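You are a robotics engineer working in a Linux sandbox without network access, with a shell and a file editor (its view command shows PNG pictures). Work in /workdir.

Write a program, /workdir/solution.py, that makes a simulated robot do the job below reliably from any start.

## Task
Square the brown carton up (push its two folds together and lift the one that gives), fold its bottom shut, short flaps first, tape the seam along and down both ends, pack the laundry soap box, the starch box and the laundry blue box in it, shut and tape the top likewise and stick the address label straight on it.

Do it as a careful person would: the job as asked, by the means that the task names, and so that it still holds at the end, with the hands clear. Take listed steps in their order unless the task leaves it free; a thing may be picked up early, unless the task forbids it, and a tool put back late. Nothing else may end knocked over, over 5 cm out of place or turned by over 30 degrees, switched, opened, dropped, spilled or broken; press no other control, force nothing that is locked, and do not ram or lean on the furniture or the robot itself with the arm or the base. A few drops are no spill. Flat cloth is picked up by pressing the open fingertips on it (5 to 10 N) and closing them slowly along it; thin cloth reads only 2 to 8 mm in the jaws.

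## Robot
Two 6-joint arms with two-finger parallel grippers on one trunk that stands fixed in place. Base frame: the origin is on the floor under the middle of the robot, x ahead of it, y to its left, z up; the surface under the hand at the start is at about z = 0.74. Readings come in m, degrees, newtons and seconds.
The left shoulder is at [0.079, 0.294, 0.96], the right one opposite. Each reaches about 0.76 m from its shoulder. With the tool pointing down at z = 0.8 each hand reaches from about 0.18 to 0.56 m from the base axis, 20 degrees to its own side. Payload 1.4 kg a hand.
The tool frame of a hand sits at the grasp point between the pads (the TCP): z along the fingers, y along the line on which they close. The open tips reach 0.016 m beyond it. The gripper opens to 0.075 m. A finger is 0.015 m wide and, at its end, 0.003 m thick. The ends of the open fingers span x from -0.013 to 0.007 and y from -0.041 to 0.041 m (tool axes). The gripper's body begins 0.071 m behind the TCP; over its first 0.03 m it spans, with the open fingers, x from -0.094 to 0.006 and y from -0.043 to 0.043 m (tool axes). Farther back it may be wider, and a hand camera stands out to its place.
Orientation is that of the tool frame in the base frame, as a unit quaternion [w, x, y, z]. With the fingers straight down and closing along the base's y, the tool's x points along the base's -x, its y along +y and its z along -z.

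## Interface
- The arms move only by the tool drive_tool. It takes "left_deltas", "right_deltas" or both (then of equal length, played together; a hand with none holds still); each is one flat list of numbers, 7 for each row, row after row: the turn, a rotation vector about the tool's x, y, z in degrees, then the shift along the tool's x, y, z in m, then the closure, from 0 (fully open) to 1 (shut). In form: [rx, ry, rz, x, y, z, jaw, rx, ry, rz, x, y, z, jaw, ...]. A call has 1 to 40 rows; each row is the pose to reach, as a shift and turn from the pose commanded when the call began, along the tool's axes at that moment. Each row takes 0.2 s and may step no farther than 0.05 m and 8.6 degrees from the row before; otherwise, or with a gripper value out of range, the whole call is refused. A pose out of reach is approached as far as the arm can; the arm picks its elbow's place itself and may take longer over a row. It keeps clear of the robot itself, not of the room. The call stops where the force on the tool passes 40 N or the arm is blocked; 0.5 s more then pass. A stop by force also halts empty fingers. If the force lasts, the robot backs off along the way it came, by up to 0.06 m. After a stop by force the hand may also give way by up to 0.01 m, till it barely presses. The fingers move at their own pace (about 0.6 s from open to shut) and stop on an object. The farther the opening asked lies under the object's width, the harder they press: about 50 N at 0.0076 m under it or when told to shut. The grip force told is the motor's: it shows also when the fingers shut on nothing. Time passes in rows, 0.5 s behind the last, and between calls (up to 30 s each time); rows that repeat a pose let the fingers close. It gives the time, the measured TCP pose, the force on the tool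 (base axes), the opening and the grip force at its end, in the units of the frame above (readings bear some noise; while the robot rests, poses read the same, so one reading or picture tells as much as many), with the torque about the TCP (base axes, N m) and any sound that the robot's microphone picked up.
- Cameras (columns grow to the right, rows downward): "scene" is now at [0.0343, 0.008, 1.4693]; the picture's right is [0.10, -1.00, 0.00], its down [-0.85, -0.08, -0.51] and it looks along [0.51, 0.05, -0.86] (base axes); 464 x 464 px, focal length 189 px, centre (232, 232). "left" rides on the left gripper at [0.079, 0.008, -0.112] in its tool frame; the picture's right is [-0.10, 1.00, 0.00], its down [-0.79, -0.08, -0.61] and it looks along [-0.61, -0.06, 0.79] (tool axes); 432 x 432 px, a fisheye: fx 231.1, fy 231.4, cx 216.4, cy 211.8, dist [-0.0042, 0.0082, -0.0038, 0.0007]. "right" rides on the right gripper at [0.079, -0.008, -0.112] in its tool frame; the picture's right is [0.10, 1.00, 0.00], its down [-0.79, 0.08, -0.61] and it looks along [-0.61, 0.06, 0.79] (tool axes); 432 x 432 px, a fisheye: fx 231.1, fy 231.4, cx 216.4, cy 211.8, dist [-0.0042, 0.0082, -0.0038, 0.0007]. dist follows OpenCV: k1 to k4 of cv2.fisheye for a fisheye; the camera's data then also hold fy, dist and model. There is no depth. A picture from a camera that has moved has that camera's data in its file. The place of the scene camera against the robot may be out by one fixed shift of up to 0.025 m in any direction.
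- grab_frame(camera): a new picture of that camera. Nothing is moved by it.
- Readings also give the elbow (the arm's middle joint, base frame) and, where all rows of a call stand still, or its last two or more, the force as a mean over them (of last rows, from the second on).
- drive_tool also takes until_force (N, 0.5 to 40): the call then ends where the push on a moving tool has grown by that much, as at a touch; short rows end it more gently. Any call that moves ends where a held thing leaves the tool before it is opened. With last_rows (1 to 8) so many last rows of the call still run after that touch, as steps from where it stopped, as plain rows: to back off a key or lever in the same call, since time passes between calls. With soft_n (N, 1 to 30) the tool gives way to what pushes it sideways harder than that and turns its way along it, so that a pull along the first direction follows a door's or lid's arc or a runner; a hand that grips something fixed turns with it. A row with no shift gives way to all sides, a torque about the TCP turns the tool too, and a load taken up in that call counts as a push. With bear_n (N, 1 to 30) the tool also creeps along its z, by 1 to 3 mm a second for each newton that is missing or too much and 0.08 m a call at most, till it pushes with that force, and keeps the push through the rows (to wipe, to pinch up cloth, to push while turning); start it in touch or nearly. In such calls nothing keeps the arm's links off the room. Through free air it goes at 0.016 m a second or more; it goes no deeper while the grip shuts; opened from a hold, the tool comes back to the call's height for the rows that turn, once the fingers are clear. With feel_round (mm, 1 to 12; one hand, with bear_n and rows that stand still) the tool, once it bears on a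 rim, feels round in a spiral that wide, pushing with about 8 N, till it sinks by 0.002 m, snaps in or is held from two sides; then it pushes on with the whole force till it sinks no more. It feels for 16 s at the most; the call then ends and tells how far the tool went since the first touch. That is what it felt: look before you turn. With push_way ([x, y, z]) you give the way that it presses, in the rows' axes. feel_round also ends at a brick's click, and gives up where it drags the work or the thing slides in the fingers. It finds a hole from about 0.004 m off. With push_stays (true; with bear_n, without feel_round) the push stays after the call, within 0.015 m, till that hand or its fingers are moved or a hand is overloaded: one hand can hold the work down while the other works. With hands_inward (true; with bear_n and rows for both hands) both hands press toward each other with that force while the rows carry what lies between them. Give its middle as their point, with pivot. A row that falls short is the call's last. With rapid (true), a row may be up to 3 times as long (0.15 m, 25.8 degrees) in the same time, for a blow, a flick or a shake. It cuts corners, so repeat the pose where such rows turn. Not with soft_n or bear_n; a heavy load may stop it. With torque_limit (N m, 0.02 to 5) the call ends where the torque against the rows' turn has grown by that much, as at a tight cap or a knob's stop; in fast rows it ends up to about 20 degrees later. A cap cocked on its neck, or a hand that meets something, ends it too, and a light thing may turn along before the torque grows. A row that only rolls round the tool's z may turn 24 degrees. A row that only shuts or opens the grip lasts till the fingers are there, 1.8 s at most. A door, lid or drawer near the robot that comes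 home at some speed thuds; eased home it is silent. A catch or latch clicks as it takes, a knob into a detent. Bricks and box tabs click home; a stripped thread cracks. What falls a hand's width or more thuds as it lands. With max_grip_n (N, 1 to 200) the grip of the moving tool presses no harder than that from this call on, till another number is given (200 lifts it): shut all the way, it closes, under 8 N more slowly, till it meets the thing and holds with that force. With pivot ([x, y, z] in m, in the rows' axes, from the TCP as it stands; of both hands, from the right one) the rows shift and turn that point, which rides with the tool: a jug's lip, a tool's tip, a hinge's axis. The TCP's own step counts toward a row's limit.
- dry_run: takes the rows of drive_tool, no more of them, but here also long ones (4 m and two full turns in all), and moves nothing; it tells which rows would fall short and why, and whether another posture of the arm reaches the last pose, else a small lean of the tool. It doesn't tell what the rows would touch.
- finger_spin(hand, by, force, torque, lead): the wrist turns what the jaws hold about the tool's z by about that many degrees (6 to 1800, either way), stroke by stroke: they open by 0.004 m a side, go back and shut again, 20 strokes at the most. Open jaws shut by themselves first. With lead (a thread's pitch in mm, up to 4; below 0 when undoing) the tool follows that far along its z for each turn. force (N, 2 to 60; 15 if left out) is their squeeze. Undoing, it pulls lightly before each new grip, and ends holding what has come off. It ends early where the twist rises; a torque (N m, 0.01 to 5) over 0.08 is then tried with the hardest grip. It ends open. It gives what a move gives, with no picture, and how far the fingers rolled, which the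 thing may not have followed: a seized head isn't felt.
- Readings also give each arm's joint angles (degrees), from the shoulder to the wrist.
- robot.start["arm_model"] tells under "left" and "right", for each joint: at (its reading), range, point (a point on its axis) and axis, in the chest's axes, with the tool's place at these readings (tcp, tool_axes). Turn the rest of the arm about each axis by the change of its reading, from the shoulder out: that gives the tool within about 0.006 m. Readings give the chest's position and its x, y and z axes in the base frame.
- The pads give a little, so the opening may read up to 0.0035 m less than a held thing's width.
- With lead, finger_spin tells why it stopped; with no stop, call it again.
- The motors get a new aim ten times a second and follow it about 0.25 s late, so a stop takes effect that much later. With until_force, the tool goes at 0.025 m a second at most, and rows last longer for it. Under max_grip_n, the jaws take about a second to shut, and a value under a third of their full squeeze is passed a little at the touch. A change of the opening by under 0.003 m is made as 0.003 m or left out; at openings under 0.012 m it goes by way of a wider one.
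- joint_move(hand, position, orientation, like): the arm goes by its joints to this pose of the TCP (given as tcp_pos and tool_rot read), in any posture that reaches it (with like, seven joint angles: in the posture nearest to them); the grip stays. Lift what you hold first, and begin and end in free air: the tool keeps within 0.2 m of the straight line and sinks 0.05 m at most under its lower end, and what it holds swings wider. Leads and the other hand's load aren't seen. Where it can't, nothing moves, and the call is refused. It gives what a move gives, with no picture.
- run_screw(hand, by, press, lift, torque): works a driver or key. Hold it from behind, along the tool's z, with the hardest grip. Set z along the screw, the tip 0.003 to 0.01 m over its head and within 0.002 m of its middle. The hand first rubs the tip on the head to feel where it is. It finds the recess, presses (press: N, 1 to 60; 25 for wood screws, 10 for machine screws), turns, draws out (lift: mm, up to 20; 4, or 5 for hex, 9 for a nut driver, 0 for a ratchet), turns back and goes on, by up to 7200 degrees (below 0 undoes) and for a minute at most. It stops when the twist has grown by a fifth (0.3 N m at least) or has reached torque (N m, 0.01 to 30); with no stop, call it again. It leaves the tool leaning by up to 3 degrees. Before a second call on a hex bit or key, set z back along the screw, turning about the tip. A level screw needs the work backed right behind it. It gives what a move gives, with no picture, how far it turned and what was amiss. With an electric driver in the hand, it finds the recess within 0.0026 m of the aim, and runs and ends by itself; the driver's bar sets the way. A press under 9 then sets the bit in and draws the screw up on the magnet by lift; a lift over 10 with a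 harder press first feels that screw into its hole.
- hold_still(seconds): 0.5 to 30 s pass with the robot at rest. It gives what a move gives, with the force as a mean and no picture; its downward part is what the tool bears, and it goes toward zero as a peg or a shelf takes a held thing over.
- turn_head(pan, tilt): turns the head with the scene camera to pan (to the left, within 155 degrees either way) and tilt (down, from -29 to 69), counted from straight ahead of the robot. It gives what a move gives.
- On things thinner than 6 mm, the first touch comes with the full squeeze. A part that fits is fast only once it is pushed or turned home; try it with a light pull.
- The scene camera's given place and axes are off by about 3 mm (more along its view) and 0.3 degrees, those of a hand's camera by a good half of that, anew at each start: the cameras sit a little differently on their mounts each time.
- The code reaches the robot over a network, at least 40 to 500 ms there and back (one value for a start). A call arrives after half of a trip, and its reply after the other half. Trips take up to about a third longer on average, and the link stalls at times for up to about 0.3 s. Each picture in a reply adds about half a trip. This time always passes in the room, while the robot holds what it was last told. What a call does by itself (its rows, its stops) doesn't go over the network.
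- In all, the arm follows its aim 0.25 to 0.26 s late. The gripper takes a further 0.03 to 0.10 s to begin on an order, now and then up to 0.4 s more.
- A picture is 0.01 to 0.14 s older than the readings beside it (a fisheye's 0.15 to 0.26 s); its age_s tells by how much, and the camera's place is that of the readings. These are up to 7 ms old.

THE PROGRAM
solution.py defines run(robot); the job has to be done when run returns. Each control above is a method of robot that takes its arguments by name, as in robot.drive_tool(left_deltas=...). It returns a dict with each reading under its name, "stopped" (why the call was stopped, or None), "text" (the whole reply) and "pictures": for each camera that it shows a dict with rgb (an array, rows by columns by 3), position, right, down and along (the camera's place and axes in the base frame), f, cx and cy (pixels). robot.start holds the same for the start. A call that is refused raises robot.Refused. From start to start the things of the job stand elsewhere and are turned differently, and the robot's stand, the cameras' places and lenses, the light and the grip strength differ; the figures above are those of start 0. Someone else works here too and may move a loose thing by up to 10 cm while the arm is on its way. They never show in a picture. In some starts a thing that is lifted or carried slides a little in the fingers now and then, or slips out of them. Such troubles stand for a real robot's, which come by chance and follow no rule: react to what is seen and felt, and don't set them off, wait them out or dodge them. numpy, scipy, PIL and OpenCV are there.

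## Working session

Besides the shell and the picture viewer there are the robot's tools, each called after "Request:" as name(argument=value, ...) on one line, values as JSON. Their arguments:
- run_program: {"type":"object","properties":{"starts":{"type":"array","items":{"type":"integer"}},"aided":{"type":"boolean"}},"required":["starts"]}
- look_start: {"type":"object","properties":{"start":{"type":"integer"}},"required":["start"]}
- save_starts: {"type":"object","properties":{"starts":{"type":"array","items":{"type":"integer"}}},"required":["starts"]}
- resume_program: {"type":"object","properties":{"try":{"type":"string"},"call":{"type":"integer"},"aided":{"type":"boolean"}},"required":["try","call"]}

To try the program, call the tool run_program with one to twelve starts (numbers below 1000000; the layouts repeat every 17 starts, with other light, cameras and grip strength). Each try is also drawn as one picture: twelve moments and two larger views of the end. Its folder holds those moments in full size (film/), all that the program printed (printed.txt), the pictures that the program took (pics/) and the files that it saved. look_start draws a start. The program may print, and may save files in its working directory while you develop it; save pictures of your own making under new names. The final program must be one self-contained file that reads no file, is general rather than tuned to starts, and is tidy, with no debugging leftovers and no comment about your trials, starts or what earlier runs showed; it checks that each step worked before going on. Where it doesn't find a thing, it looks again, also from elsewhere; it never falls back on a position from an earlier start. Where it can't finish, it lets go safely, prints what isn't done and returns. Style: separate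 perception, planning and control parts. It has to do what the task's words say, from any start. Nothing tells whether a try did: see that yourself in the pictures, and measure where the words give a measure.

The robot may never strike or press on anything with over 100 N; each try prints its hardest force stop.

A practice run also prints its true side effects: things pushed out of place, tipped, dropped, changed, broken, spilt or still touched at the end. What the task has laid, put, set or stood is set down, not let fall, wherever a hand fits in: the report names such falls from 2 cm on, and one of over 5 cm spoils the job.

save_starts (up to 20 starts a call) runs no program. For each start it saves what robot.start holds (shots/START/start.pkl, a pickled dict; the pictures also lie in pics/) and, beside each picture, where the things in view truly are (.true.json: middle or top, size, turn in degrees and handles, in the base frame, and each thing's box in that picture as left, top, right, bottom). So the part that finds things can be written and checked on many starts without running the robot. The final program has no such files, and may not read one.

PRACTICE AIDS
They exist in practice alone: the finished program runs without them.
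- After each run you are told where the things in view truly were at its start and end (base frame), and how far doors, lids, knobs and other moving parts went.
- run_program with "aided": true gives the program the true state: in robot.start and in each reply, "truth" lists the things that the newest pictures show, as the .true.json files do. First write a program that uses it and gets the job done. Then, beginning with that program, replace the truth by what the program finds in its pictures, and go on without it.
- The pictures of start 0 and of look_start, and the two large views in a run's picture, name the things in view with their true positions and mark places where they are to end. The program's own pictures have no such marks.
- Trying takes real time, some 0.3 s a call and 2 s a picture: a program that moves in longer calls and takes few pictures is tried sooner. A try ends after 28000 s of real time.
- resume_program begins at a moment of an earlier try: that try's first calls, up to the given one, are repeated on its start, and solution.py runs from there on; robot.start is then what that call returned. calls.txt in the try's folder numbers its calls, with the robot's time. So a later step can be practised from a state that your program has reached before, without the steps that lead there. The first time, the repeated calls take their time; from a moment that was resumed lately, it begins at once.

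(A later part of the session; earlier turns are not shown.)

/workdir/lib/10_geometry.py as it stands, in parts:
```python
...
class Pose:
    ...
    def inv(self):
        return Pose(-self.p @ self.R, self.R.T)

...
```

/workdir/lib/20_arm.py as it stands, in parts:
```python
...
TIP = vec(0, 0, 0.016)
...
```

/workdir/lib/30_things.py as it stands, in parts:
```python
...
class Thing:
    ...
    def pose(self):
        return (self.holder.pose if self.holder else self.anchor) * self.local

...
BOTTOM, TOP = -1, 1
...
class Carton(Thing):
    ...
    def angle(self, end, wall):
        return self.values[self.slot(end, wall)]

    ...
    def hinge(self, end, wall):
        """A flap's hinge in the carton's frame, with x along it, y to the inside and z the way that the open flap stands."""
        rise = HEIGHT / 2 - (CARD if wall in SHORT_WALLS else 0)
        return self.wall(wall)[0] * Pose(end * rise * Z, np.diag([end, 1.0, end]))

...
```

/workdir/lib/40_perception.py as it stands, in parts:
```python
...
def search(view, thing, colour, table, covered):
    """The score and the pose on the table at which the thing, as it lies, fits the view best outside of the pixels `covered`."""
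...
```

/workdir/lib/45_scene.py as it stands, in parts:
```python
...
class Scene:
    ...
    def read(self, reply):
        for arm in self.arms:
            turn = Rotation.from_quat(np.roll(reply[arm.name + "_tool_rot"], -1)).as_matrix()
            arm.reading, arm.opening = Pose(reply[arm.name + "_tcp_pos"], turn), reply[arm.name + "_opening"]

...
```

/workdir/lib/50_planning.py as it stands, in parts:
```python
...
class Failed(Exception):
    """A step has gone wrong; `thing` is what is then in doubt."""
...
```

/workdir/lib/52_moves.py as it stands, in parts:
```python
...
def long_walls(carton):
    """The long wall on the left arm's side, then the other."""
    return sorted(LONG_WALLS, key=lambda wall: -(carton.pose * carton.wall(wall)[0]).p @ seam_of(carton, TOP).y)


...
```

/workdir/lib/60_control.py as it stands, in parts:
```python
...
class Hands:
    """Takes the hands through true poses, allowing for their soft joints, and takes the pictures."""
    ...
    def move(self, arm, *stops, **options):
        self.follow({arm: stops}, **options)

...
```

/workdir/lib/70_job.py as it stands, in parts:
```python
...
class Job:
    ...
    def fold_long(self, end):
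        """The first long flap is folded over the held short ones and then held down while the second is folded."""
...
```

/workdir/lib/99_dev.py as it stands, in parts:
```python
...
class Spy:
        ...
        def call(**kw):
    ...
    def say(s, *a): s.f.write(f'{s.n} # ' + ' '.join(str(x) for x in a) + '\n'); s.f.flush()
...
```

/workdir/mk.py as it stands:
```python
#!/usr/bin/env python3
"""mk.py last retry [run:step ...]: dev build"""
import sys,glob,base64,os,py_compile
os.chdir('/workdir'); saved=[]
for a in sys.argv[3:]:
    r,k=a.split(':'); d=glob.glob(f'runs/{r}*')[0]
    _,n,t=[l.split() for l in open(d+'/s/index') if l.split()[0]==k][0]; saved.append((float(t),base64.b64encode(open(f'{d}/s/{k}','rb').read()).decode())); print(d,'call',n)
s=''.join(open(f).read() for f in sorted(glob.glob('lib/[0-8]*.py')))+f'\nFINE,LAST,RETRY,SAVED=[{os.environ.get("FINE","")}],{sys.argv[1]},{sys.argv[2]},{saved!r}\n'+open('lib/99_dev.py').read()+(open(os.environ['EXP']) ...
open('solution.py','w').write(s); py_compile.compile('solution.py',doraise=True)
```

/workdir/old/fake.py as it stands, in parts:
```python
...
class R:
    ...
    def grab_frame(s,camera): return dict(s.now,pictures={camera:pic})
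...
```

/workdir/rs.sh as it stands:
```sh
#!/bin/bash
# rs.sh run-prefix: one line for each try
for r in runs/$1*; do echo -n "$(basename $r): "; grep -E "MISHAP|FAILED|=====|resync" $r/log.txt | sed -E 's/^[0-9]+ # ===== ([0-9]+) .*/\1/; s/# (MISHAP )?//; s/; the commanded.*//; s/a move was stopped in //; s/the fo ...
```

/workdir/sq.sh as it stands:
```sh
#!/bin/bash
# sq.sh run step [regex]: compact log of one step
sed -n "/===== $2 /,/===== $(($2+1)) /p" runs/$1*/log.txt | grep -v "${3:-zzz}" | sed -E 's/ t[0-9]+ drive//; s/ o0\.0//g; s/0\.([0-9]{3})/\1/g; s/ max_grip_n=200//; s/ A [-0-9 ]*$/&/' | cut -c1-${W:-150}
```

```bash
cd /workdir; ./rs.sh 091; W=170 ./sq.sh 091_start16 6; W=170 ./sq.sh 091_start16 7
```

```text
091_start15: 0|1|19 resync left [-0.   0.7 -2.   1.2 -0.1 -0.1]|2|48 resync left [ 0.1 -0.9  1.9 -1.  -0.3  0.5]|3|4|5|94 resync right [ 0.3 -1.6  2.2 -1.8 -0.5 -0.9]|6|7|231 resync left [ 0.8 -0.5  1.9 -2.   0.1  1.3]|8|9|10|11|322 resync left [ 0.  -1.9  2.7 -1.  -0.7 -0.5]|332 resync right [ 0.5 -0.2  1.8 -1.3  0.1  0.1]|12|369 resync right [-0.1  1.  -2.7  1.6 -0.5  0.2]|13|14|15|16|17|18|19|20|572 ===== end real 2390|

091_start16: 0|1|2|3|4|5|67 resync right [ 0.1 -1.8  2.3 -1.4 -0.6 -0. ]|6|7|119 the carton is not where it should be|157 the carton is not where it should be|158 resync left [ 1.1 -1.8 -0.9 -4.4 -0.4  0.4]|165 resync right [-0.   0.4 -1.8  1.5  0.4 -0.3]|188 can't find the starch box|211 can't find the starch box|234 can't find the starch box|234 FAILED Failed("can't find the starch box") |

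091_start4: 0|1|2|41 resync right [ 0.   1.5 -2.6  0.9 -0.3  0.6]|3|4|79 resync right [-0.5  0.1 -1.9  2.1 -0.7 -0.2]|5|6|7|8|237 resync left [ 0.3 -1.7  2.5 -1.4 -0.3  0.7]|9|10|11|293 resync left [-0.2  1.5 -2.   1.  -0.4  0.3]|12|352 resync right [-0.8  1.3 -2.4  1.3 -0.3 -0.4]|13|14|15|16|17|18|19|20|553 ===== end real 2069|

091_start5: 0|1|2|3|4|5|6|7|8|9|10|232 the laundry soap box is not where it should be|259 resync right [-0.4  2.  -2.2  0.8 -0.3  0.2]|11|12|335 resync right [-0.   1.  -2.3  1.1 -0.4  0.4]|344 row 5 (right hand): the held thing left the tool|13|14|15|16|17|18|19|20|549 row 7 (right hand): the held thing left the tool|575 ===== end real 2362|

74 # ===== 6 fold the long flaps of the bottom real 236
74 # plan_long_flaps left c3.3 skew=78 last=64 left c2.2 skew=60 last=74 right c3.9 lean=15 inset=045 turn=0 right c1.0 along=025 turn=0 lean=22 (0s)
75 R24 R[108 -511 995 F 0 -3 1] 
76 L21 L[488 -040 976 F 1 0 1 o38.4] 
77 look left carton 121/0.92 [13 2 1] A 87 74 -6 71 0 0 0 0 0
78 L3 L[491 -064 970 F -3 1 -0 o38.4] 
79 L4 L[507 -096 965 F -2 2 0 o38.4] 
80 L2 L[508 -093 962 F 2 -1 -0 o38.4] 
81 L2 L[507 -091 963 F 3 -2 -0 o38.4] 
82 L1 L[506 -092 963 F -0 0 1 o2.4] @407 -231 859 y-60 t90
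83 R14 R[441 -212 1.008 F 1 -0 1 o74.8] @407 -230 859 y-61 t90
84 look right carton 213/0.85 [16 2 1] A 87 74 -6 72 0 0 0 0 0
85 R5 R[442 -212 954 F 1 1 1 o74.8] @407 -230 859 y-60 t90
86 R2 R[442 -212 949 F -1 0 -1 o74.8] 
87 R7 R[440 -212 911 F 0 -0 3 o74.8] B99,-6,98,-1 @407 -230 859 y-61 t90
88 L13 L[464 -115 946 F 1 0 3 o2.4] B99,43,99,-1 @406 -230 859 y-61 t90
89 R8 R[443 -211 1.005 F -3 -1 -2 o74.8] B83,43,88,-1
90 L7 L[454 -121 929 F 1 -1 4 o2.4] B87,64,89,-1 @405 -229 859 y-61 t90
91 R3 R[512 -211 977 F -1 1 0] 
92 look right carton 163/0.78 [15 2 1] A 87 84 63 89 0 0 0 0 0
93 R3 R[513 -209 957 F 4 0 2] 
94 R4 R[519 -207 938 F 7 2 6] @404 -229 859 y-61 t90
95 L7 L[421 -082 939 F 1 -2 -1 o12.0] sq88 B84,46,88,-1 T2,-1,0,1 @350 -198 856 y-69 t86
96 R5 R[501 -210 919 F 0 1 14] B84,48,88,-1 T1,0,0,1 @342 -192 855 y-71 t88
97 L12 L[349 -117 995 F -1 2 -1 o40.4] sq87 B82,36,88,-1 @344 -191 856 y-71 t89
98 look left carton 98/0.51 [27 -8 4] A 87 84 92 88 0 0 0 0 0
99 L4 L[312 -102 982 F 2 -2 -0 o40.4] 
100 L4 L[324 -127 966 F -1 2 0 o40.4] 
101 L1 L[320 -131 967 F -2 0 0 o2.8] B81,34,88,0 T1,-2,0,1 @340 -196 857 y-67 t89
102 L28 L[360 -116 957 F 1 -2 2 o2.8] sq90 B86,32,87,46 T1,1,0,1 @329 -185 863 y-76 t88
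103 R10 R[473 -180 998 F -3 -1 -2] sq91 T1,0,0,0 @328 -185 863 y-76 t88
104 L6 L[405 -145 961 F -3 1 1 o2.4] B86,32,87,44 T1,1,0,0 @386 -218 867 y-64 t90
105 L1 L[407 -143 957 F -1 0 3 o19.6] sq90 B85,32,84,26 T1,0,0,-1 @399 -214 859 y-67 t90
106 L4 L[397 -095 967 F 2 -1 -0 o19.6] B85,32,84,25 @395 -197 859 y-71 t90
107 look left carton 114/0.54 [50 -17 1] A 87 84 49 89 26 0 0 0 0
107 # ===== 7 tape the bottom real 377
107 # ===== 7 tape the bottom real 377
108 R27 R[395 -670 835 F 1 0 0 o48.0] 
109 look right gun 125/0.73 [13 -1 0] A 87 84 49 89 26 0 0 0 0
110 R3 R[399 -662 794 F -0 1 1 o48.0] 
111 look right gun 116/0.69 [13 -0 0] A 87 84 49 89 26 0 0 0 0
112 R2 R[402 -660 789 F -1 2 2 o48.0] 
113 R3 R[408 -657 760 F -0 0 1 o48.0] 
114 R1 R[408 -656 760 F -3 4 -1 o21.6] 
115 R6 R[408 -658 818 F 0 -1 -6 o21.6] 
116 look right gun 59/0.63 [13 -2 4] A 87 84 49 89 26 0 0 0 0
116 # plan_pincer left c1.5 tilt=66 along=-055 (0s)
117 L8 L[443 -124 994 F -2 2 -0 o75.2] 
118 look left gun 29/0.59 [14 -2 4] carton 110/0.42 [37 -10 1] A 87 84 50 88 25 0 0 0 0
119 look left gun 39/0.55 [13 -2 3] carton 101/0.44 [24 -3 1] A 87 84 50 88 25 0 0 0 0
119 # MISHAP the carton is not where it should be
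120 t237 hold_ seconds=1 
121 L22 L[120 520 998 F -0 1 -1 o75.2] T1,0,-1,-1
122 R2 R[409 -657 818 F 3 -3 -6 o21.6] 
123 R4 R[411 -655 774 F 1 -2 -4 o21.6] 
124 R2 R[409 -657 771 F -1 2 -3 o21.6] 
125 R18 until_force=8 R[411 -655 760 F 0 0 2 o21.6]  !! stopped in row 16 (right hand): the force on the tool changed by as much as was asked; the commanded pose now lies
126 R1 R[411 -656 760 F 1 -1 -0 o41.6] 
127 R4 R[393 -661 822 F 0 -1 -2 o41.6] 
128 R13 R[110 -512 990 F 1 -1 0 o41.6] 
129 look scene carton 69/0.78 [13 4 1] A 87 84 50 88 25 0 0 0 0
129 # plan_view right c0.1 azimuth=180 elevation=60 distance=0.34 roll=45 aside=-22 (0s)
130 R25 R[333 -142 1.014 F -0 -1 -0] 
131 look right carton 139/0.60 [13 0 1] A 87 84 50 88 25 0 0 0 0
131 look right carton 137/0.83 [14 0 2] A 88 81 33 87 24 0 0 0 0
132 R25 R[106 -514 996 F 0 -1 -1] 
132 # plan_sliding right c0.0 wall=1 skew=0 camera=1 (0s)
133 R14 R[470 -174 995 F 0 0 2 o40.0] 
134 look right carton 182/0.77 [14 2 1] A 88 81 33 86 24 0 0 0 0
135 R3 R[487 -171 984 F 0 -0 1 o40.0] 
136 R4 R[504 -166 954 F 0 -0 0 o40.0] 
137 R1 R[505 -167 954 F -2 -0 -0 o2.4] 
138 R8 R[516 -162 955 F -2 1 -0 o2.4] B84,32,84,25 @421 -223 859 y-53 t89
139 R1 R[516 -163 953 F 1 1 1 o19.6] @422 -222 859 y-53 t90
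140 R4 R[497 -179 995 F 3 -0 0 o19.6] T1,0,-1,0
141 look right carton 196/0.83 [13 1 1] A 88 81 33 85 24 0 0 0 0
142 R18 R[394 -673 829 F 1 -2 -1 o49.6] 
143 look right gun 118/0.75 [12 -1 0] A 88 81 33 85 24 0 0 0 0
144 R3 R[404 -662 796 F -1 1 1 o49.6] 
145 look right gun 119/0.68 [12 -0 0] A 88 81 33 85 24 0 0 0 0
146 R2 R[403 -661 790 F -1 3 1 o49.6] 
147 R3 R[409 -658 761 F -1 1 1 o49.6] 
148 R1 R[409 -657 761 F -3 2 1 o21.6] 
149 R6 R[410 -658 819 F -1 1 -4 o21.6] 
150 look right gun 61/0.64 [12 -1 3] A 88 81 33 85 24 0 0 0 0
150 # plan_pincer left c1.5 tilt=66 along=-055 (0s)
151 L22 L[450 -119 1.002 F -2 2 0 o75.2] 
152 look left carton 112/0.89 [12 2 1] A 88 82 33 84 24 0 0 0 0
153 L3 L[443 -125 988 F 1 1 0 o75.2] 
154 L2 L[443 -125 986 F -0 0 1 o75.2] 
155 L29 L[435 -106 877 F -0 -1 20 o26.8] B120,20,82,24 T1,-4,-1,0 @379 -248 859 y-50 t89
156 look left gun 66/0.01 [13 1 2] carton 77/0.16 [57 26 1] starch 19/0.66 [13 0 -0] A 90 90 90 90 90 0 0 0 0
157 look left gun 66/0.01 [13 1 2] carton 77/0.11 [57 26 1] starch 18/0.64 [13 0 -0] A 90 90 90 90 90 0 0 0 0
157 # MISHAP the carton is not where it should be
158 t312 hold_ seconds=1 T1,-4,-1,2
158 # resync left [ 1.1 -1.8 -0.9 -4.4 -0.4  0.4]
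159 t313 joint hand=left position=[435, -1064, 877] like=[45.89404717843972, 32.82077790664781, 0.0, 104.95724054967003, -15.969568033792441, 84.4665473344755, -3.2158022
160 L22 L[117 508 996 F 0 -0 -1 o26.4] @476 -043 915 y-41 t166
161 R2 R[409 -660 820 F 0 -1 -3 o21.6] 
162 R5 R[409 -660 773 F -4 6 -3 o21.6] 
163 R19 until_force=8 R[409 -659 761 F 1 -4 2 o21.6]  !! stopped in row 16 (right hand): the force on the tool changed by as much as was asked; the commanded pose now lie
164 R1 R[409 -659 761 F -0 0 0 o41.6] 
165 R4 R[391 -666 822 F -1 -0 -1 o41.6] 
165 # resync right [-0.   0.4 -1.8  1.5  0.4 -0.3]
166 t328 joint hand=right position=[3908, -666, 8224] like=[-58.27370824174833, 57.04537558346182, 0.0, 6459789309879696, 63.216815347571696, 73.69229913958566, 91.894201
167 R13 R[110 -511 995 F 1 -0 1 o41.6] 
168 look scene carton 60/0.13 [-40 -179 -55] feeder 26/0.29 soap 12/0.40 [11 1 0] starch 16/0.24 [16 4 -0] blue 14/0.27 [16 2 -1] A 90 90 90 90 90 0 0 0 0
169 t333 turn_ pan=-10 tilt=50 
170 look scene carton 57/0.48 [-43 79 -55] feeder 37/0.27 A 95 90 91 90 90 0 0 0 0
171 t336 turn_ pan=-40 tilt=52 
172 look scene carton 58/0.42 [-42 80 -55] feeder 34/0.33 A 94 90 91 90 90 0 0 0 0
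173 t339 turn_ pan=25 tilt=52 
174 look scene carton 56/0.37 [-37 80 -55] feeder 36/0.30 A 94 90 90 90 90 0 0 0 0
175 t341 turn_ pan=-10 tilt=66 
176 look scene carton 58/0.45 [-37 80 -55] feeder 36/0.40 A 94 90 90 90 90 0 0 0 0
177 t342 turn_ pan=-10 tilt=50 
177 # plan_view left c0.2 azimuth=180 elevation=75 distance=0.42 roll=-45 aside=-22 (0s)
178 L25 L[331 075 1.006 F 0 1 -0] B82,23,82,23 T2,-1,-1,1
179 look left carton 126/0.27 [-37 80 -55] feeder 81/0.16 soap 36/0.25 [18 1 0] A 94 90 90 90 90 0 0 0 0
179 # plan_view right c0.1 azimuth=180 elevation=75 distance=0.42 roll=45 aside=-22 (0s)
180 L25 L[111 515 994 F 0 -0 0] 
181 R25 R[329 -175 1.004 F 0 0 -1] 
182 look right leaflet 24/0.44 carton 131/0.42 [-36 80 -54] feeder 23/0.44 A 92 90 90 90 87 0 0 0 0
182 # plan_view left c0.1 azimuth=180 elevation=75 distance=0.42 roll=45 aside=-22 (0s)
183 R25 R[113 -519 1.000 F -1 2 -1] 
184 L12 L[328 428 1.006 F 0 1 0] 
185 look left carton 11/0.11 [-36 80 -54] feeder 61/0.04 A 92 90 90 90 87 0 0 0 0
185 # plan_view right c0.1 azimuth=180 elevation=75 distance=0.42 roll=-45 aside=-22 (0s)
186 L12 L[107 509 994 F 0 -0 -0] 
187 R12 R[334 -528 1.009 F 0 -2 1] 
188 look right  A 92 90 90 90 87 0 0 0 0
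188 # MISHAP can't find the starch box
189 t378 hold_ seconds=1 
190 R12 R[116 -517 998 F 1 -1 1] 
191 look scene carton 57/0.47 [-37 80 -54] feeder 36/0.26 A 92 90 90 90 87 0 0 0 0
192 t382 turn_ pan=-10 tilt=50 
193 look scene carton 58/0.50 [-36 80 -55] feeder 36/0.19 A 93 90 90 90 86 0 0 0 0
194 t386 turn_ pan=-40 tilt=52 
195 look scene carton 59/0.43 [-37 80 -55] feeder 34/0.33 A 93 90 90 90 86 0 0 0 0
196 t388 turn_ pan=25 tilt=52 
197 look scene carton 57/0.40 [-34 80 -55] feeder 36/0.36 A 93 90 90 90 86 0 0 0 0
198 t390 turn_ pan=-10 tilt=66 
199 look scene carton 57/0.45 [-34 80 -55] feeder 36/0.36 A 93 90 90 90 86 0 0 0 0
200 t392 turn_ pan=-10 tilt=50 
200 # plan_view left c0.1 azimuth=180 elevation=75 distance=0.42 roll=-45 aside=-22 (0s)
201 L25 L[330 073 1.009 F -1 2 0] 
202 look left carton 117/0.27 [-34 80 -55] feeder 76/0.18 soap 36/0.22 [21 -1 0] A 93 90 90 90 86 0 0 0 0
202 # plan_view right c0.1 azimuth=180 elevation=75 distance=0.42 roll=45 aside=-22 (0s)
203 L25 L[103 512 993 F -0 1 -1] 
204 R25 R[324 -176 1.007 F 2 2 1] 
205 look right leaflet 23/0.46 carton 130/0.44 [-34 80 -54] feeder 26/0.18 A 92 90 90 90 86 0 0 0 0
205 # plan_view left c0.1 azimuth=180 elevation=75 distance=0.42 roll=45 aside=-22 (0s)
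206 R25 R[113 -519 997 F -1 2 -0] 
207 L12 L[319 429 1.004 F 1 2 0] 
208 look left feeder 57/0.05 A 92 90 90 90 86 0 0 0 0
208 # plan_view right c0.1 azimuth=180 elevation=75 distance=0.42 roll=-45 aside=-22 (0s)
209 L12 L[101 511 992 F 2 1 0] 
210 R12 R[339 -527 1.010 F -2 3 -2] 
211 look right  A 92 90 90 90 86 0 0 0 0
211 # MISHAP can't find the starch box
212 t428 hold_ seconds=1 
213 R12 R[120 -517 996 F -0 2 -2] 
214 look scene carton 57/0.44 [-34 79 -54] feeder 36/0.28 A 92 90 90 90 86 0 0 0 0
215 t432 turn_ pan=-10 tilt=50 
216 look scene carton 57/0.41 [-26 71 -55] feeder 37/0.27 A 86 90 90 90 86 0 0 0 0
217 t435 turn_ pan=-40 tilt=52 
218 look scene carton 57/0.40 [-27 71 -55] feeder 34/0.34 A 87 90 90 90 86 0 0 0 0
219 t438 turn_ pan=25 tilt=52 
220 look scene carton 57/0.30 [-26 71 -55] feeder 36/0.34 A 86 90 90 90 86 0 0 0 0
221 t440 turn_ pan=-10 tilt=66 
222 look scene carton 58/0.38 [-26 71 -55] feeder 36/0.35 A 86 90 90 90 86 0 0 0 0
223 t441 turn_ pan=-10 tilt=50 
223 # plan_view left c0.1 azimuth=180 elevation=75 distance=0.42 roll=-45 aside=-22 (0s)
224 L25 L[325 075 1.006 F -1 2 -0] 
225 look left carton 123/0.20 [-26 71 -55] feeder 79/0.03 soap 36/0.26 [21 -2 0] A 86 90 90 90 86 0 0 0 0
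225 # plan_view right c0.1 azimuth=180 elevation=75 distance=0.42 roll=45 aside=-22 (0s)
226 L25 L[101 514 995 F 1 1 1] 
227 R25 R[322 -174 1.007 F 2 2 1] 
228 look right leaflet 24/0.40 carton 129/0.31 [-27 71 -55] feeder 28/0.36 A 86 90 90 90 87 0 0 0 0
228 # plan_view left c0.1 azimuth=180 elevation=75 distance=0.42 roll=45 aside=-22 (0s)
229 R25 R[118 -519 997 F -1 2 -2] 
230 L12 L[315 428 1.001 F -2 -1 0] 
231 look left feeder 61/0.06 A 86 90 90 90 87 0 0 0 0
231 # plan_view right c0.2 azimuth=180 elevation=75 distance=0.42 roll=-45 aside=-22 (0s)
232 L12 L[097 509 995 F -0 -1 -2] 
233 R12 R[337 -528 1.010 F -1 3 -1] 
234 look right  A 86 90 90 90 87 0 0 0 0
234 # MISHAP can't find the starch box
234 # FAILED Failed("can't find the starch box") 
```

View /workdir/runs/091_start16/film.png

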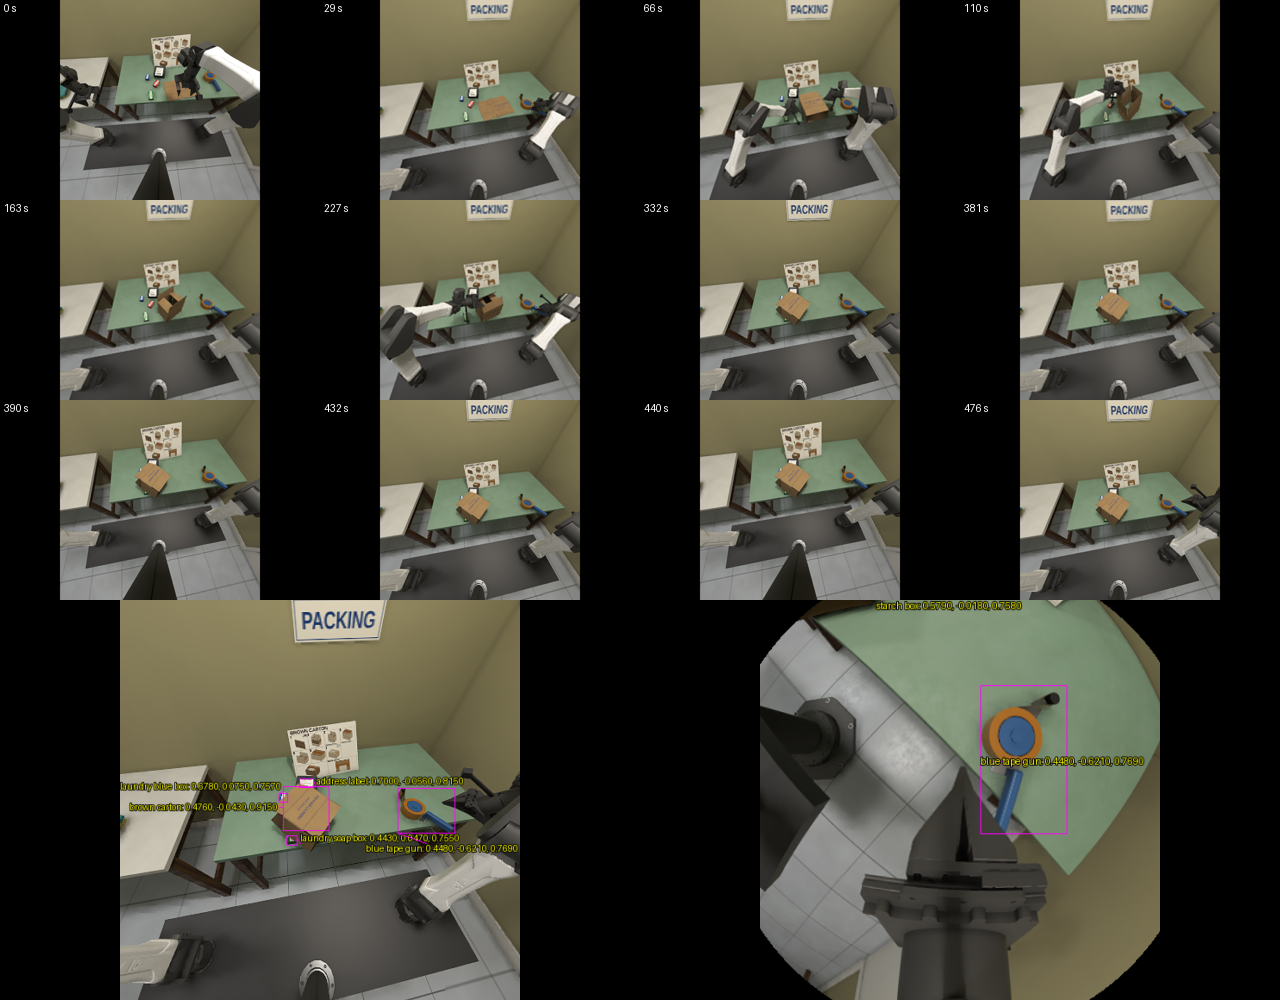

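```bash
cd /workdir && cat > t1.py <<'EOF'
import glob,re,sys,numpy as np
for f in sorted(glob.glob('runs/0[7-9]*/log.txt')):
    L=open(f).read().split('\n'); pos=None; ang={}
    for i,l in enumerate(L):
        if '# plan_long_flaps' in l:
            v=re.findall(r'(?:skew|last|along|turn|lean)=\S+',l); end='B' if any('long flaps of the bottom' in x for x in L[max(0,i-3):i]) else 'T'
            # find release line: left, opening 12
            def state(k):
                p=a=None
                for x in L[k::-1]:
                    m=re.search(r'@(\S+) (\S+) (\S+) y(\S+) t(\S+)',x)
                    if m and p is None: p=np.array(m.groups(),float)
                    m=re.search(' '+end+r'([-\d?]+,[-\d?]+,[-\d?]+,[-\d?]+)',x)
                    if m and a is None: a=m.group(1)
                    if p is not None and a: return p,a
            for k in range(i,min(i+40,len(L))):
                if re.search(r'drive L\d+ L\[.*o1[12]\.\d\]',L[k]):
                    (p0,a0),(p1,a1),(p2,a2)=state(k-1),state(k),state(k+1)
                    F=re.search(r'F (.*?) o',L[k-1]).group(1)
                    print(f[5:-8],end,' '.join(v[:2]+v[-3:]),'| F',F,'|',a0,a1,a2,'| d',np.round((p1-p0)[:2]*1000),int(p1[3]-p0[3]),np.round((p2-p0)[:2]*1000)); break
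EOF
python3 t1.py | tail -48
```

```text
075_start0 B skew=78 last=70 along=0.025 turn=0 lean=16 | F -2 0 12 | 88,73,89,-2 88,78,89,-2 90,90,90,-2 | d [0. 1.] 0 [0. 1.]
085_start0 B skew=78 last=70 along=0.025 turn=0 lean=16 | F -3 0 14 | 88,72,89,-2 88,78,89,-2 90,90,90,-2 | d [0. 1.] 0 [0. 1.]
085_start5 B skew=78 last=70 along=0.025 turn=0 lean=16 | F -0 0 14 | 88,72,89,-2 88,78,89,-2 90,90,90,-2 | d [0. 0.] 0 [1. 1.]
085_start5 T skew=72 last=74 along=0.025 turn=0 lean=10 | F -5 -1 11 | 89,0,88,76 89,0,89,80 90,0,90,90 | d [0. 0.] 0 [0. 0.]
086_start1 B skew=78 last=70 along=0.025 turn=0 lean=22 | F -2 -0 12 | 89,-6,88,74 89,-6,88,79 90,-6,90,90 | d [0. 1.] -1 [0. 1.]
086_start4 B skew=78 last=70 along=0.025 turn=0 lean=22 | F -3 -1 15 | 89,74,88,-1 90,82,89,-1 90,90,90,-1 | d [0. 0.] 1 [3. 2.]
086_start4 T skew=78 last=70 along=0.025 turn=0 lean=16 | F -0 -0 18 | 88,1,89,74 89,1,89,81 89,1,89,81 | d [0. 0.] 0 [0. 0.]
086_start4 T skew=78 last=70 along=0.025 turn=0 lean=10 | F -2 0 14 | 88,1,88,73 89,1,89,80 90,1,90,90 | d [ 0. -1.] 0 [ 0. -1.]
086_start5 B skew=78 last=70 along=0.025 turn=0 lean=16 | F -3 -1 9 | 88,72,89,-2 88,75,89,-2 90,90,90,-2 | d [0. 0.] 0 [0. 0.]
089_start12 B skew=78 last=70 along=0.025 turn=0 lean=16 | F 1 0 15 | 88,73,89,-2 88,78,89,-2 90,90,90,-2 | d [-1.  0.] 0 [-1.  0.]
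089_start12 T skew=72 last=64 along=0.025 turn=0 lean=10 | F 2 0 15 | 89,0,87,66 89,0,88,71 90,0,90,90 | d [-1.  0.] 0 [-1.  0.]
089_start13 B skew=78 last=70 along=0.025 turn=0 lean=16 | F -1 -0 14 | 88,72,89,-2 88,77,89,-2 90,90,90,-2 | d [0. 1.] 0 [0. 1.]
089_start13 T skew=72 last=58 along=0.025 turn=0 lean=10 | F 2 -1 16 | 89,0,86,60 89,0,87,66 90,0,90,90 | d [0. 0.] 0 [0. 0.]
089_start14 B skew=78 last=70 along=0.025 turn=0 lean=16 | F -4 0 13 | 88,72,89,-2 88,77,89,-2 90,90,90,-2 | d [-1.  2.] 0 [-1.  2.]
089_start14 T skew=72 last=58 along=0.025 turn=0 lean=10 | F 1 0 9 | 88,0,87,60 88,0,87,62 90,0,90,90 | d [0. 0.] 0 [0. 0.]
089_start15 B skew=78 last=70 along=0.025 turn=0 lean=22 | F -3 -2 12 | 89,-6,88,73 89,-6,88,78 90,-6,90,90 | d [-1.  1.] 0 [0. 2.]
091_start15 B skew=78 last=70 along=0.025 turn=0 lean=22 | F 0 1 15 | 89,-6,88,74 89,-6,89,80 90,-6,90,90 | d [-1.  1.] 0 [1. 2.]
091_start15 T skew=72 last=58 along=0.025 turn=0 lean=10 | F -0 -0 12 | 87,60,88,0 87,64,88,0 90,90,90,0 | d [0. 0.] 0 [0. 0.]
091_start16 B skew=78 last=64 along=0.025 turn=0 lean=22 | F 7 2 6 | 87,64,89,-1 84,46,88,-1 84,48,88,-1 | d [-54.  31.] -8 [-62.  37.]
091_start4 B skew=78 last=64 along=0.025 turn=0 lean=16 | F 0 0 19 | 89,67,88,-1 89,75,88,-1 90,90,90,-1 | d [0. 1.] 0 [2. 2.]
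091_start4 T skew=72 last=58 along=0.025 turn=0 lean=10 | F -2 -1 16 | 88,0,87,60 88,0,88,69 90,0,90,90 | d [-1.  0.] 0 [-1.  0.]
091_start5 B skew=78 last=70 along=0.025 turn=0 lean=16 | F -2 -1 10 | 88,72,89,-2 88,75,89,-2 90,90,90,-2 | d [-1.  0.] 0 [-1.  0.]
091_start5 T skew=72 last=64 along=0.025 turn=0 lean=10 | F -2 -1 11 | 89,0,87,66 89,0,87,69 90,0,90,90 | d [0. 0.] 0 [0. 0.]
```

```bash
cd /workdir && grep -E '^(89|9[0-7]) ' runs/091_start16/log.txt | cut -c1-220; cat mont.py | head -30; grep -E '^(9[0-6]) ' runs/091_start16/lag.txt; grep -n -B3 -A8 'o1[12]\.[0-9]\]' runs/091_start4/log.txt | head -16 | cut -c1-200; S=520 C=2 ./mont.py 091_start16 92 98
```

```text
89 t188 drive R8 R[0.443 -0.211 1.005 F -3 -1 -2 o74.8] B83,43,88,-1
90 t190 drive L7 L[0.454 -0.121 0.929 F 1 -1 4 o2.4] B87,64,89,-1 @0.405 -0.229 0.859 y-61 t90
91 t191 drive R3 R[0.512 -0.211 0.977 F -1 1 0 o0.0] 
92 look right carton 163/0.78 [15 2 1] A 87 84 63 89 0 0 0 0 0
93 t193 drive R3 R[0.513 -0.209 0.957 F 4 0 2 o0.0] 
94 t194 drive R4 R[0.519 -0.207 0.938 F 7 2 6 o0.0] @0.404 -0.229 0.859 y-61 t90
95 t196 drive L7 L[0.421 -0.082 0.939 F 1 -2 -1 o12.0] sq88 B84,46,88,-1 T2,-1,0,1 @0.350 -0.198 0.856 y-69 t86
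96 t198 drive R5 R[0.501 -0.210 0.919 F 0 1 14 o0.0] B84,48,88,-1 T1,0,0,1 @0.342 -0.192 0.855 y-71 t88
97 t201 drive L12 L[0.349 -0.117 0.995 F -1 2 -1 o40.4] sq87 B82,36,88,-1 @0.344 -0.191 0.856 y-71 t89
#!/usr/bin/env python3
"""mont.py run name... : montage of k/NAME.jpg"""
import sys,glob,cv2,numpy as np,os
ims=[]; run=None
for a in sys.argv[1:]:
    if '_start' in a: run=glob.glob(f'/workdir/runs/{a}')[0]; continue
    n,*crop=a.split(':'); f=glob.glob(f'{run}/film/{n[1:]}*')[0] if n[0]=='f' else f'{run}/k/{int(n):03d}.jpg' if n.isdigit() else f'{run}/k/{n}.jpg'
    im=cv2.imread(f)
    if crop: x,y,w=map(float,crop[0].split(',')); H,W=im.shape[:2]; im=im[int(y*H):int(y*H+w*H),int(x*W):int(x*W+w*H)]
    S=int(os.environ.get('S',480)); im=cv2.resize(im,(S*im.shape[1]//im.shape[0],S),interpolation=cv2.INTER_AREA if im.shape[0]>S else cv2.INTER_CUBIC); cv2.putText(im,n,(4,16),0,0.55,(0,0,255),2); ims.append(im)
c=int(os.environ.get('C',3 if len(ims)!=4 else 2)); W=max(i.shape[1] for i in ims); ims=[np.pad(i,((0,0),(0,W-i.shape[1]),(0,0))) for i in ims]
while len(ims)>c and len(ims)%c: ims.append(ims[0]*0)
cv2.imwrite('/workdir/v/m.png',np.vstack([np.hstack(ims[i:i+c]) for i in range(0,len(ims),c)]))
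90 1.0 51.15 37.05 117.43 -57.75 90.95 -64.61 0.09 0.47 0.23 2.88 0.47 -0.70 2.32 4.41 1.86 -7.69 3.71 -12.78 0.00 0.50 0.36 3.95 0.06 -0.95
91 -1.0 10.54 34.88 59.52 65.99 83.80 -17.45 0.06 0.10 -0.23 -0.13 -0.45 -0.13 -1.27 5.12 -4.21 -4.19 -1.37 -0.92 0.00 0.00 0.00 0.00 0.00 0.00
93 -1.0 10.71 34.61 64.53 61.48 83.74 -17.39 0.05 -0.52 0.64 -0.69 -0.43 0.33 0.08 -0.38 2.82 -2.48 -0.02 0.26 0.00 0.00 0.00 0.00 0.00 0.00
94 -1.0 10.60 34.12 69.85 54.89 83.09 -16.92 0.12 0.22 0.37 3.55 0.46 0.29 -0.03 0.24 3.27 -1.54 0.17 0.29 0.00 0.96 0.64 1.60 0.21 -0.01
95 1.0 50.93 29.15 131.32 -65.19 89.97 -64.59 0.03 -0.12 -0.07 0.43 0.45 0.12 -0.03 -7.67 13.39 -5.72 -0.03 -0.00 0.00 0.00 0.00 0.00 0.00 0.00
96 -1.0 10.52 32.20 76.70 52.19 82.79 -16.75 -0.03 1.09 0.32 1.13 0.73 -0.11 -0.16 -0.58 4.83 -3.75 -0.02 -0.15 0.00 1.14 0.76 1.91 0.25 -0.01
130-108 look right carton 160/0.74 [-6 11 1] A 87 86 62 87 0 0 0 0 0
131-109 t202 drive R3 R[0.463 -0.196 0.955 F -0 -1 2 o0.0] 
132-110 t203 drive R4 R[0.459 -0.198 0.940 F 0 0 19 o0.0] B89,67,88,-1
133:111 t205 drive L7 L[0.368 -0.075 0.926 F 1 -2 -3 o12.3] sq92 B89,75,88,-1 @0.356 -0.226 0.859 y-60 t90
134-112 t207 drive R5 R[0.455 -0.198 0.921 F -1 0 22 o0.0] B90,90,90,-1 T0,3,0,0 @0.358 -0.225 0.859 y-60 t90
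135-113 t210 drive L12 L[0.295 -0.109 0.990 F -2 2 -1 o40.4] T0,3,0,-1
136-114 look left carton 91/0.86 [-8 13 1] A 87 85 92 87 0 0 0 0 0
137-115 t211 drive L2 L[0.304 -0.117 0.984 F -2 2 -1 o40.4] 
138-116 t212 drive L4 L[0.322 -0.144 0.966 F -1 0 1 o40.4] 
139-117 t213 drive L2 L[0.321 -0.142 0.964 F 1 -2 0 o40.4] 
140-118 t214 drive L2 L[0.320 -0.143 0.967 F 1 -4 -0 o40.4] 
141-119 t215 drive L1 max_grip_n=200 L[0.320 -0.143 0.968 F -1 1 1 o2.5] B90,90,90,0
--
499-401 look right carton 123/0.90 [-6 9 -1] A 89 90 90 90 90 85 0 87 59
500-402 t713 drive R3 R[0.480 -0.148 0.889 F 0 -0 1 o0.0] 
501-403 t715 drive R4 R[0.480 -0.148 0.874 F -2 -1 16 o0.0] T88,0,87,60 @0.494 -0.109 0.790 y-54 t90
```

View /workdir/v/m.png

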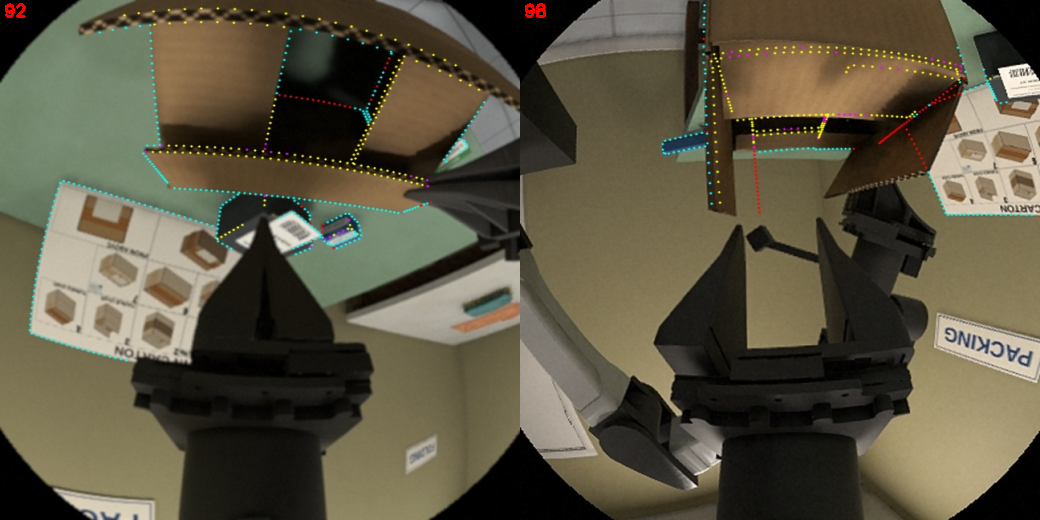

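```bash
cd /workdir && cat > exp/x31.py <<'EOF'

def experiment(job):
    S = SPY; move = Hands.move; scene = job.scene
    def snap(tag):
        for c in ('scene', 'left', 'right'): cv2.imwrite(f'k/{tag}_{c}.jpg', np.asarray(S.grab_frame(camera=c)['pictures'][c]['rgb'])[..., ::-1])
    count = [0]
    def moving(hands, arm, *stops, **o):
        near = arm is scene.right and count[0] == 0 and scene.carton.angle(BOTTOM, long_walls(scene.carton)[0]) > 55 and isinstance(stops[0], Stop)
        if near: snap('before')
        move(hands, arm, *stops, **o)
        if near:
            count[0] = 1; first = long_walls(scene.carton)[0]; H = (scene.carton.pose * scene.carton.hinge(BOTTOM, first))
            rep = hands.call('hold_still', seconds=0.5)
            S.say('tip in hinge', H.inv()(arm.pose(TIP + 0.007 * X)), 'planned', H.inv()(stops[0].pose(TIP + 0.007 * X)), 'F', H.R.T @ rep['right_force'], 'T', H.R.T @ rep['right_wrist_torque'], 'elbow', rep['right_elbow'], 'tool z', H.R.T @ arm.pose.z)
            snap('after'); raise Failed('stop here')
    Hands.move = moving
    job.fold_long(BOTTOM)
EOF
EXP=exp/x31.py ./mk.py 30 1 091_start16:6; cat lib/45_scene.py | sed -n 1,173p
```

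```text
runs/091_start16 call 74


RESTING = vec(1, 1, 0, 0, 0, 600)   # how a thing on the table can stray, for each metre of doubt
GRIPPED = vec(0.003, 0.004, 0.002, 1.5, 4, 3)   # how a thing can sit in a hand, in the tool's axes


class Scene:
    """All that is known of the room, kept up to date from pictures."""

    def __init__(self, start):
        self.arms = self.left, self.right = Arm("left"), Arm("right")
        self.mount = Mount()
        self.carton, self.gun, self.feeder, self.leaflet = Carton(), TapeGun(), label_feeder(), leaflet()
        self.boxes = [Packet("laundry soap box", (0.085, 0.048, 0.030), GREEN), Packet("starch box", (0.075, 0.046, 0.036), RED),
                      Packet("laundry blue box", (0.060, 0.042, 0.034), BLUE)]
        self.marks = {self.leaflet: WHITE, self.gun: ORANGE, self.carton: BROWN, self.feeder: WHITE,
                      **{box: box.colour for box in self.boxes}}
        self.table = None
        self.guesses = {}   # for each thing the ways and poses in which the last search took it to lie, the likeliest first
        self.belief = Belief([self.mount, *self.arms, *self.marks])
        for unknown in (self.mount, *self.arms):
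            self.belief.renew(unknown, unknown.SPREAD)
        self.read(start)
        self.lens = {arm: arm.reading.inv() * View(start["pictures"][arm.name]).given for arm in self.arms}
        self.seen_from = {arm: arm.reading for arm in self.arms}

    def read(self, reply):
        for arm in self.arms:
            turn = Rotation.from_quat(np.roll(reply[arm.name + "_tool_rot"], -1)).as_matrix()
            arm.reading, arm.opening = Pose(reply[arm.name + "_tcp_pos"], turn), reply[arm.name + "_opening"]

    def things(self):
        return [thing for thing in self.marks if thing.found]

    def held_by(self, arm):
        return [thing for thing in self.marks if thing.holder is arm]

    def put(self, thing, pose, doubt):
        thing.put(pose)
        thing.found, thing.rest = True, pose
        self.belief.renew(thing, RESTING * doubt + vec(0, 0, 0.0005, 0.1, 0.1, 0))

    def lay(self, thing, way, pose):
        thing.lying(way)
        self.put(thing, pose, 0.012)
        if thing is self.carton:
            self.expect(SQUARE, thing.square, 0.5 if thing.taped else min(thing.square / 4, 9))

    def hold(self, thing, arm):
        thing.rest, thing.home = thing.pose, thing.home or thing.pose
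        tipping = np.degrees(np.arcsin(arm.pose.y[2]))
        thing.put(thing.pose.turned(rot(cross(arm.pose.y, Z), tipping * (abs(tipping) > 8)), arm.pose.p), arm)
        self.belief.renew(thing, GRIPPED)

    def empty_feeder(self):
        self.feeder.own_parts, self.marks[self.feeder] = self.feeder.own_parts[:1], DARK

    def expect(self, slot, angle, doubt):
        """Tells what an angle of the carton should now be."""
        self.carton.values[slot] = angle
        self.belief.renew(self.carton, [doubt], slot)

    def reshape(self, angle, doubt):
        """Tells that the carton is now opened by that angle, with its middle where it was."""
        carton, middle = self.carton, self.carton.middle()
        self.expect(SQUARE, angle, doubt)
        self.put(carton, carton.pose.shifted(middle - carton.middle()), 0.003)

    def bodies(self):
        return np.vstack([arm.body() for arm in self.arms])

    def camera(self, view, arm):
        return arm.pose * self.lens[arm] if arm else self.mount.true(view.given)

    def learn(self, view, arm, things):
        return self.belief.update(view, arm or self.mount, partial(self.camera, view, arm), things, self.bodies)

    def absorb(self, view, arm=None):
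        """Learns from a view of the scene camera or of an arm's camera, but not from things that are not where they should be.

        Returns for each thing how much of its rim is in view and the share of it that was found.
        """
        if arm:
            arm.reading = view.given * self.lens[arm].inv()
        for moved in (other for other in self.arms if other is arm or self.held_by(other)):
            shift, turn = moved.reading.gap(self.seen_from[moved])
            self.seen_from[moved] = moved.reading
            self.belief.loosen(moved, moved.DRIFT * min(1.5, 0.4 + shift / 0.15 + turn / 40))
        before, seen = self.belief.snapshot(), self.learn(view, arm, self.things())
        strays = {thing for thing, (count, share) in seen.items() if count >= 15 and share < 0.3}
        if strays:
            self.belief.restore(before)
            if len(strays) < len(seen):
                seen.update(self.learn(view, arm, [thing for thing in seen if thing not in strays]))
        return defaultdict(lambda: (0, 0.0), seen)

    def pick(self, view, arm, thing, guesses):
        """Acts on that one of the guesses about a thing which a view bears out best."""
        def support(guess):
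            before = self.belief.snapshot()
            guess()
            count, _ = self.learn(view, arm, self.things())[thing]
            self.belief.restore(before)
            if count == 0:
                return -math.inf
            own = view.outline.owner == view.outline.things.index(thing)
            return np.sum(view.matched[own] - 0.5)

        max(guesses, key=support)()
        self.learn(view, arm, self.things())

    def imagine(self, pose, angles):
        """The same scene with a squared carton at `pose` whose flaps {(end, wall): angle} are folded."""
        scene, carton = copy.copy(self), Carton()
        carton.put(pose)
        carton.found, carton.values[SQUARE] = True, 90
        for flap, angle in angles.items():
            carton.values[carton.slot(*flap)] = angle
        scene.carton, scene.marks = carton, {carton if thing is self.carton else thing: colour for thing, colour in self.marks.items()}
        return scene

    def discover(self, view, arm, wanted, fallen):
        """Searches a view for the table and the wanted things, which may have fallen; returns those that it doesn't show."""
        view.pose = self.camera(view, arm)
        self.table = self.table or find_table(view)
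        if self.table is None:
            return wanted
        pixels = np.moveaxis(np.mgrid[:view.rgb.shape[0]:4, :view.rgb.shape[1]:4][::-1], 0, -1) + 1.5
        behind = view.hidden(view.on_level(pixels, TABLE_Z).reshape(-1, 3), self.bodies()).reshape(pixels.shape[:2])
        behind = np.kron(behind, np.ones((4, 4), bool))[:view.rgb.shape[0], :view.rgb.shape[1]]
        for thing in wanted:
            thing.found = False
        for thing in (thing for thing in self.marks if thing in wanted):
            taken = paint(view, [block for other in self.things() for block in other.blocks() if thing is not self.carton]) >= 0
            covered, finds = behind | ndimage.binary_dilation(taken, iterations=2), []
            for way in range(thing.WAYS if fallen else 1):
                thing.put(thing.lying(way))
                score, pose = search(view, thing, self.marks[thing], self.table, covered)
                finds += [(score * 0.99 ** way, way, pose)] if pose else []
            self.guesses[thing] = [find[1:] for find in sorted(finds, key=lambda find: -find[0])[:6]]
            if finds:
                self.lay(thing, *self.guesses[thing][0])
        seen = self.absorb(view, arm)
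        for thing in wanted:
            thing.found = thing.found and seen[thing][1] > 0.3
        return [thing for thing in wanted if not thing.found]

    def reconsider(self, view, arm, thing):
        """Makes out from a close view how a thing lies that has been searched for, and how the carton is folded."""
        if self.guesses[thing]:
            self.pick(view, arm, thing, [partial(self.lay, thing, *guess) for guess in self.guesses[thing]])
        else:
            self.belief.loosen(thing, RESTING * 0.008)
            self.absorb(view, arm)
        end = self.carton.upper_end()
        if thing is self.carton and end and end not in thing.taped:
            for wall in LONG_WALLS + SHORT_WALLS:
                under = wall in SHORT_WALLS and max(thing.angle(end, other) for other in LONG_WALLS) > 25
                self.pick(view, arm, thing, [partial(self.expect, thing.slot(end, wall), angle, 9) for angle in (80, 60, 40, 20, 0)[:1 if under else None]])
        return self.absorb(view, arm)[thing]

    def note_contents(self, view, arm):
        """Notes which boxes a view into the open carton shows inside of it."""
        self.absorb(view, arm)
        corners = Block(self.carton.pose, (LENGTH, WIDTH, HEIGHT)).corners()
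        mouth = np.zeros(view.rgb.shape[:2], np.uint8)
        cv2.fillConvexPoly(mouth, cv2.convexHull(np.int32(view.project(corners[CORNERS[:, 2] > 0]))), 1)
        pixel_area = (norm(view.pose.p - self.carton.pose.p) / view.focal[0]) ** 2
        for box in self.boxes:
            area = np.sum((view.shares[box.colour] > 0.5) * mouth) * pixel_area
            SPY.say('inside', box.name, round(area * 1e6))  # DEV
            if area > 0.00015 and not box.found:
                box.packed = True
```

Request:
resume_program(try="091_start16", call=74, aided=true)

```text
start 16: the program ran to its end; ended at 194 s after 26 calls; force stops 0; side effects: order carton back bottom is still touched; picture: runs/092_start16/film.png
truly, at the start (base frame, m): brown carton middle [0.504, -0.197, 0.742], turned -83.0 degrees; laundry soap box middle [0.443, 0.046, 0.755], turned 3.0 degrees; brown carton inside top [0.462, -0.202, 0.813], turned -83.0 degrees; starch box middle [0.579, -0.018, 0.758], turned 142.0 degrees; laundry blue box middle [0.678, 0.075, 0.757], turned 169.0 degrees; address label middle [0.7, -0.056, 0.815], turned -102.0 degrees; brown carton left bottom flap middle [0.421, -0.177, 0.748], turned to 0.0 degrees (shut 90.0, open 0.0); brown carton front bottom flap middle [0.421, -0.208, 0.742], turned to 0.0 degrees (shut 90.0, open 0.0); brown carton left wall middle [0.5, -0.167, 0.748], turned to 2.0 degrees (shut 90.0, open 0.0); brown carton back bottom flap middle [0.438, -0.346, 0.751], turned to 0.0 degrees (shut 90.0, open 0.0); brown carton back wall middle [0.522, -0.336, 0.751], turned to 178.0 degrees (shut 90.0, open 0.0); brown carton left top flap middle [0.58, -0.157, 0.748], turned to 0.0 degrees (shut 90.0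, open 0.0); brown carton front top flap middle [0.587, -0.187, 0.742], turned to 0.0 degrees (shut 90.0, open 0.0)
truly, at the end (base frame, m): brown carton middle [0.408, -0.23, 0.859], turned -61.0 degrees; laundry soap box middle [0.443, 0.046, 0.755], turned 3.0 degrees; brown carton inside top [0.471, -0.195, 0.901], turned -61.0 degrees; starch box middle [0.579, -0.018, 0.758], turned 142.0 degrees; laundry blue box middle [0.678, 0.075, 0.757], turned 169.0 degrees; address label middle [0.7, -0.056, 0.815], turned -102.0 degrees; brown carton back bottom flap middle [0.507, -0.179, 0.922], turned to 64.6 degrees (shut 90.0, open 0.0); brown carton left bottom flap middle [0.438, -0.139, 0.905], turned to 87.2 degrees (shut 90.0, open 0.0); brown carton right bottom flap middle [0.504, -0.254, 0.904], turned to 88.6 degrees (shut 90.0, open 0.0); brown carton left wall middle [0.422, -0.107, 0.859], turned to 88.4 degrees (shut 90.0, open 0.0); brown carton back wall middle [0.535, -0.163, 0.859], turned to 91.6 degrees (shut 90.0, open 0.0); brown carton front bottom flap middle [0.407, -0.23, 0.943], turned to -1.5 degrees (shut 90.0, open 0.0); brown carton right wall middle [0.521, -0.285, 0.859], turned to 88.4 degrees (shut 90.0, open 0.0); brown carton left top flap middle [0.422, -0.107, 0.779], turned to 0.0 degrees (shut 90.0, open 0.0); brown carton back top flap middle [0.535, -0.163, 0.775], turned to 0.1 degrees (shut 90.0, open 0.0); brown carton right top flap middle [0.521, -0.285, 0.779], turned to -0.0 degrees (shut 90.0, open 0.0)
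truly, parts that move: brown carton left bottom flap turns from 90 (shut) to 0 (open) degrees: 0 at the start, 0 to 143.1 on the way, 87.2 at the end; brown carton front bottom flap turns from 90 (shut) to 0 (open) degrees: 0 at the start, -1.5 to 0.1 on the way, -1.5 at the end; brown carton left wall turns from 90 (shut) to 0 (open) degrees: 2 at the start, 2 to 135 on the way, 88.4 at the end; brown carton back bottom flap turns from 90 (shut) to 0 (open) degrees: 0 at the start, -19.2 to 64.6 on the way, 64.6 at the end; brown carton back wall turns from 90 (shut) to 0 (open) degrees: 178 at the start, 45 to 178 on the way, 91.6 at the end; brown carton left top flap turns from 90 (shut) to 0 (open) degrees: 0 at the start, 0 to 0 on the way, 0 at the end; brown carton front top flap turns from 90 (shut) to 0 (open) degrees: 0 at the start, 0 to 2.3 on the way, 0.4 at the end; brown carton back top flap turns from 90 (shut) to 0 (open) degrees: 0 at the start, 0 to 1.1 on the way, 0.1 at the end
```

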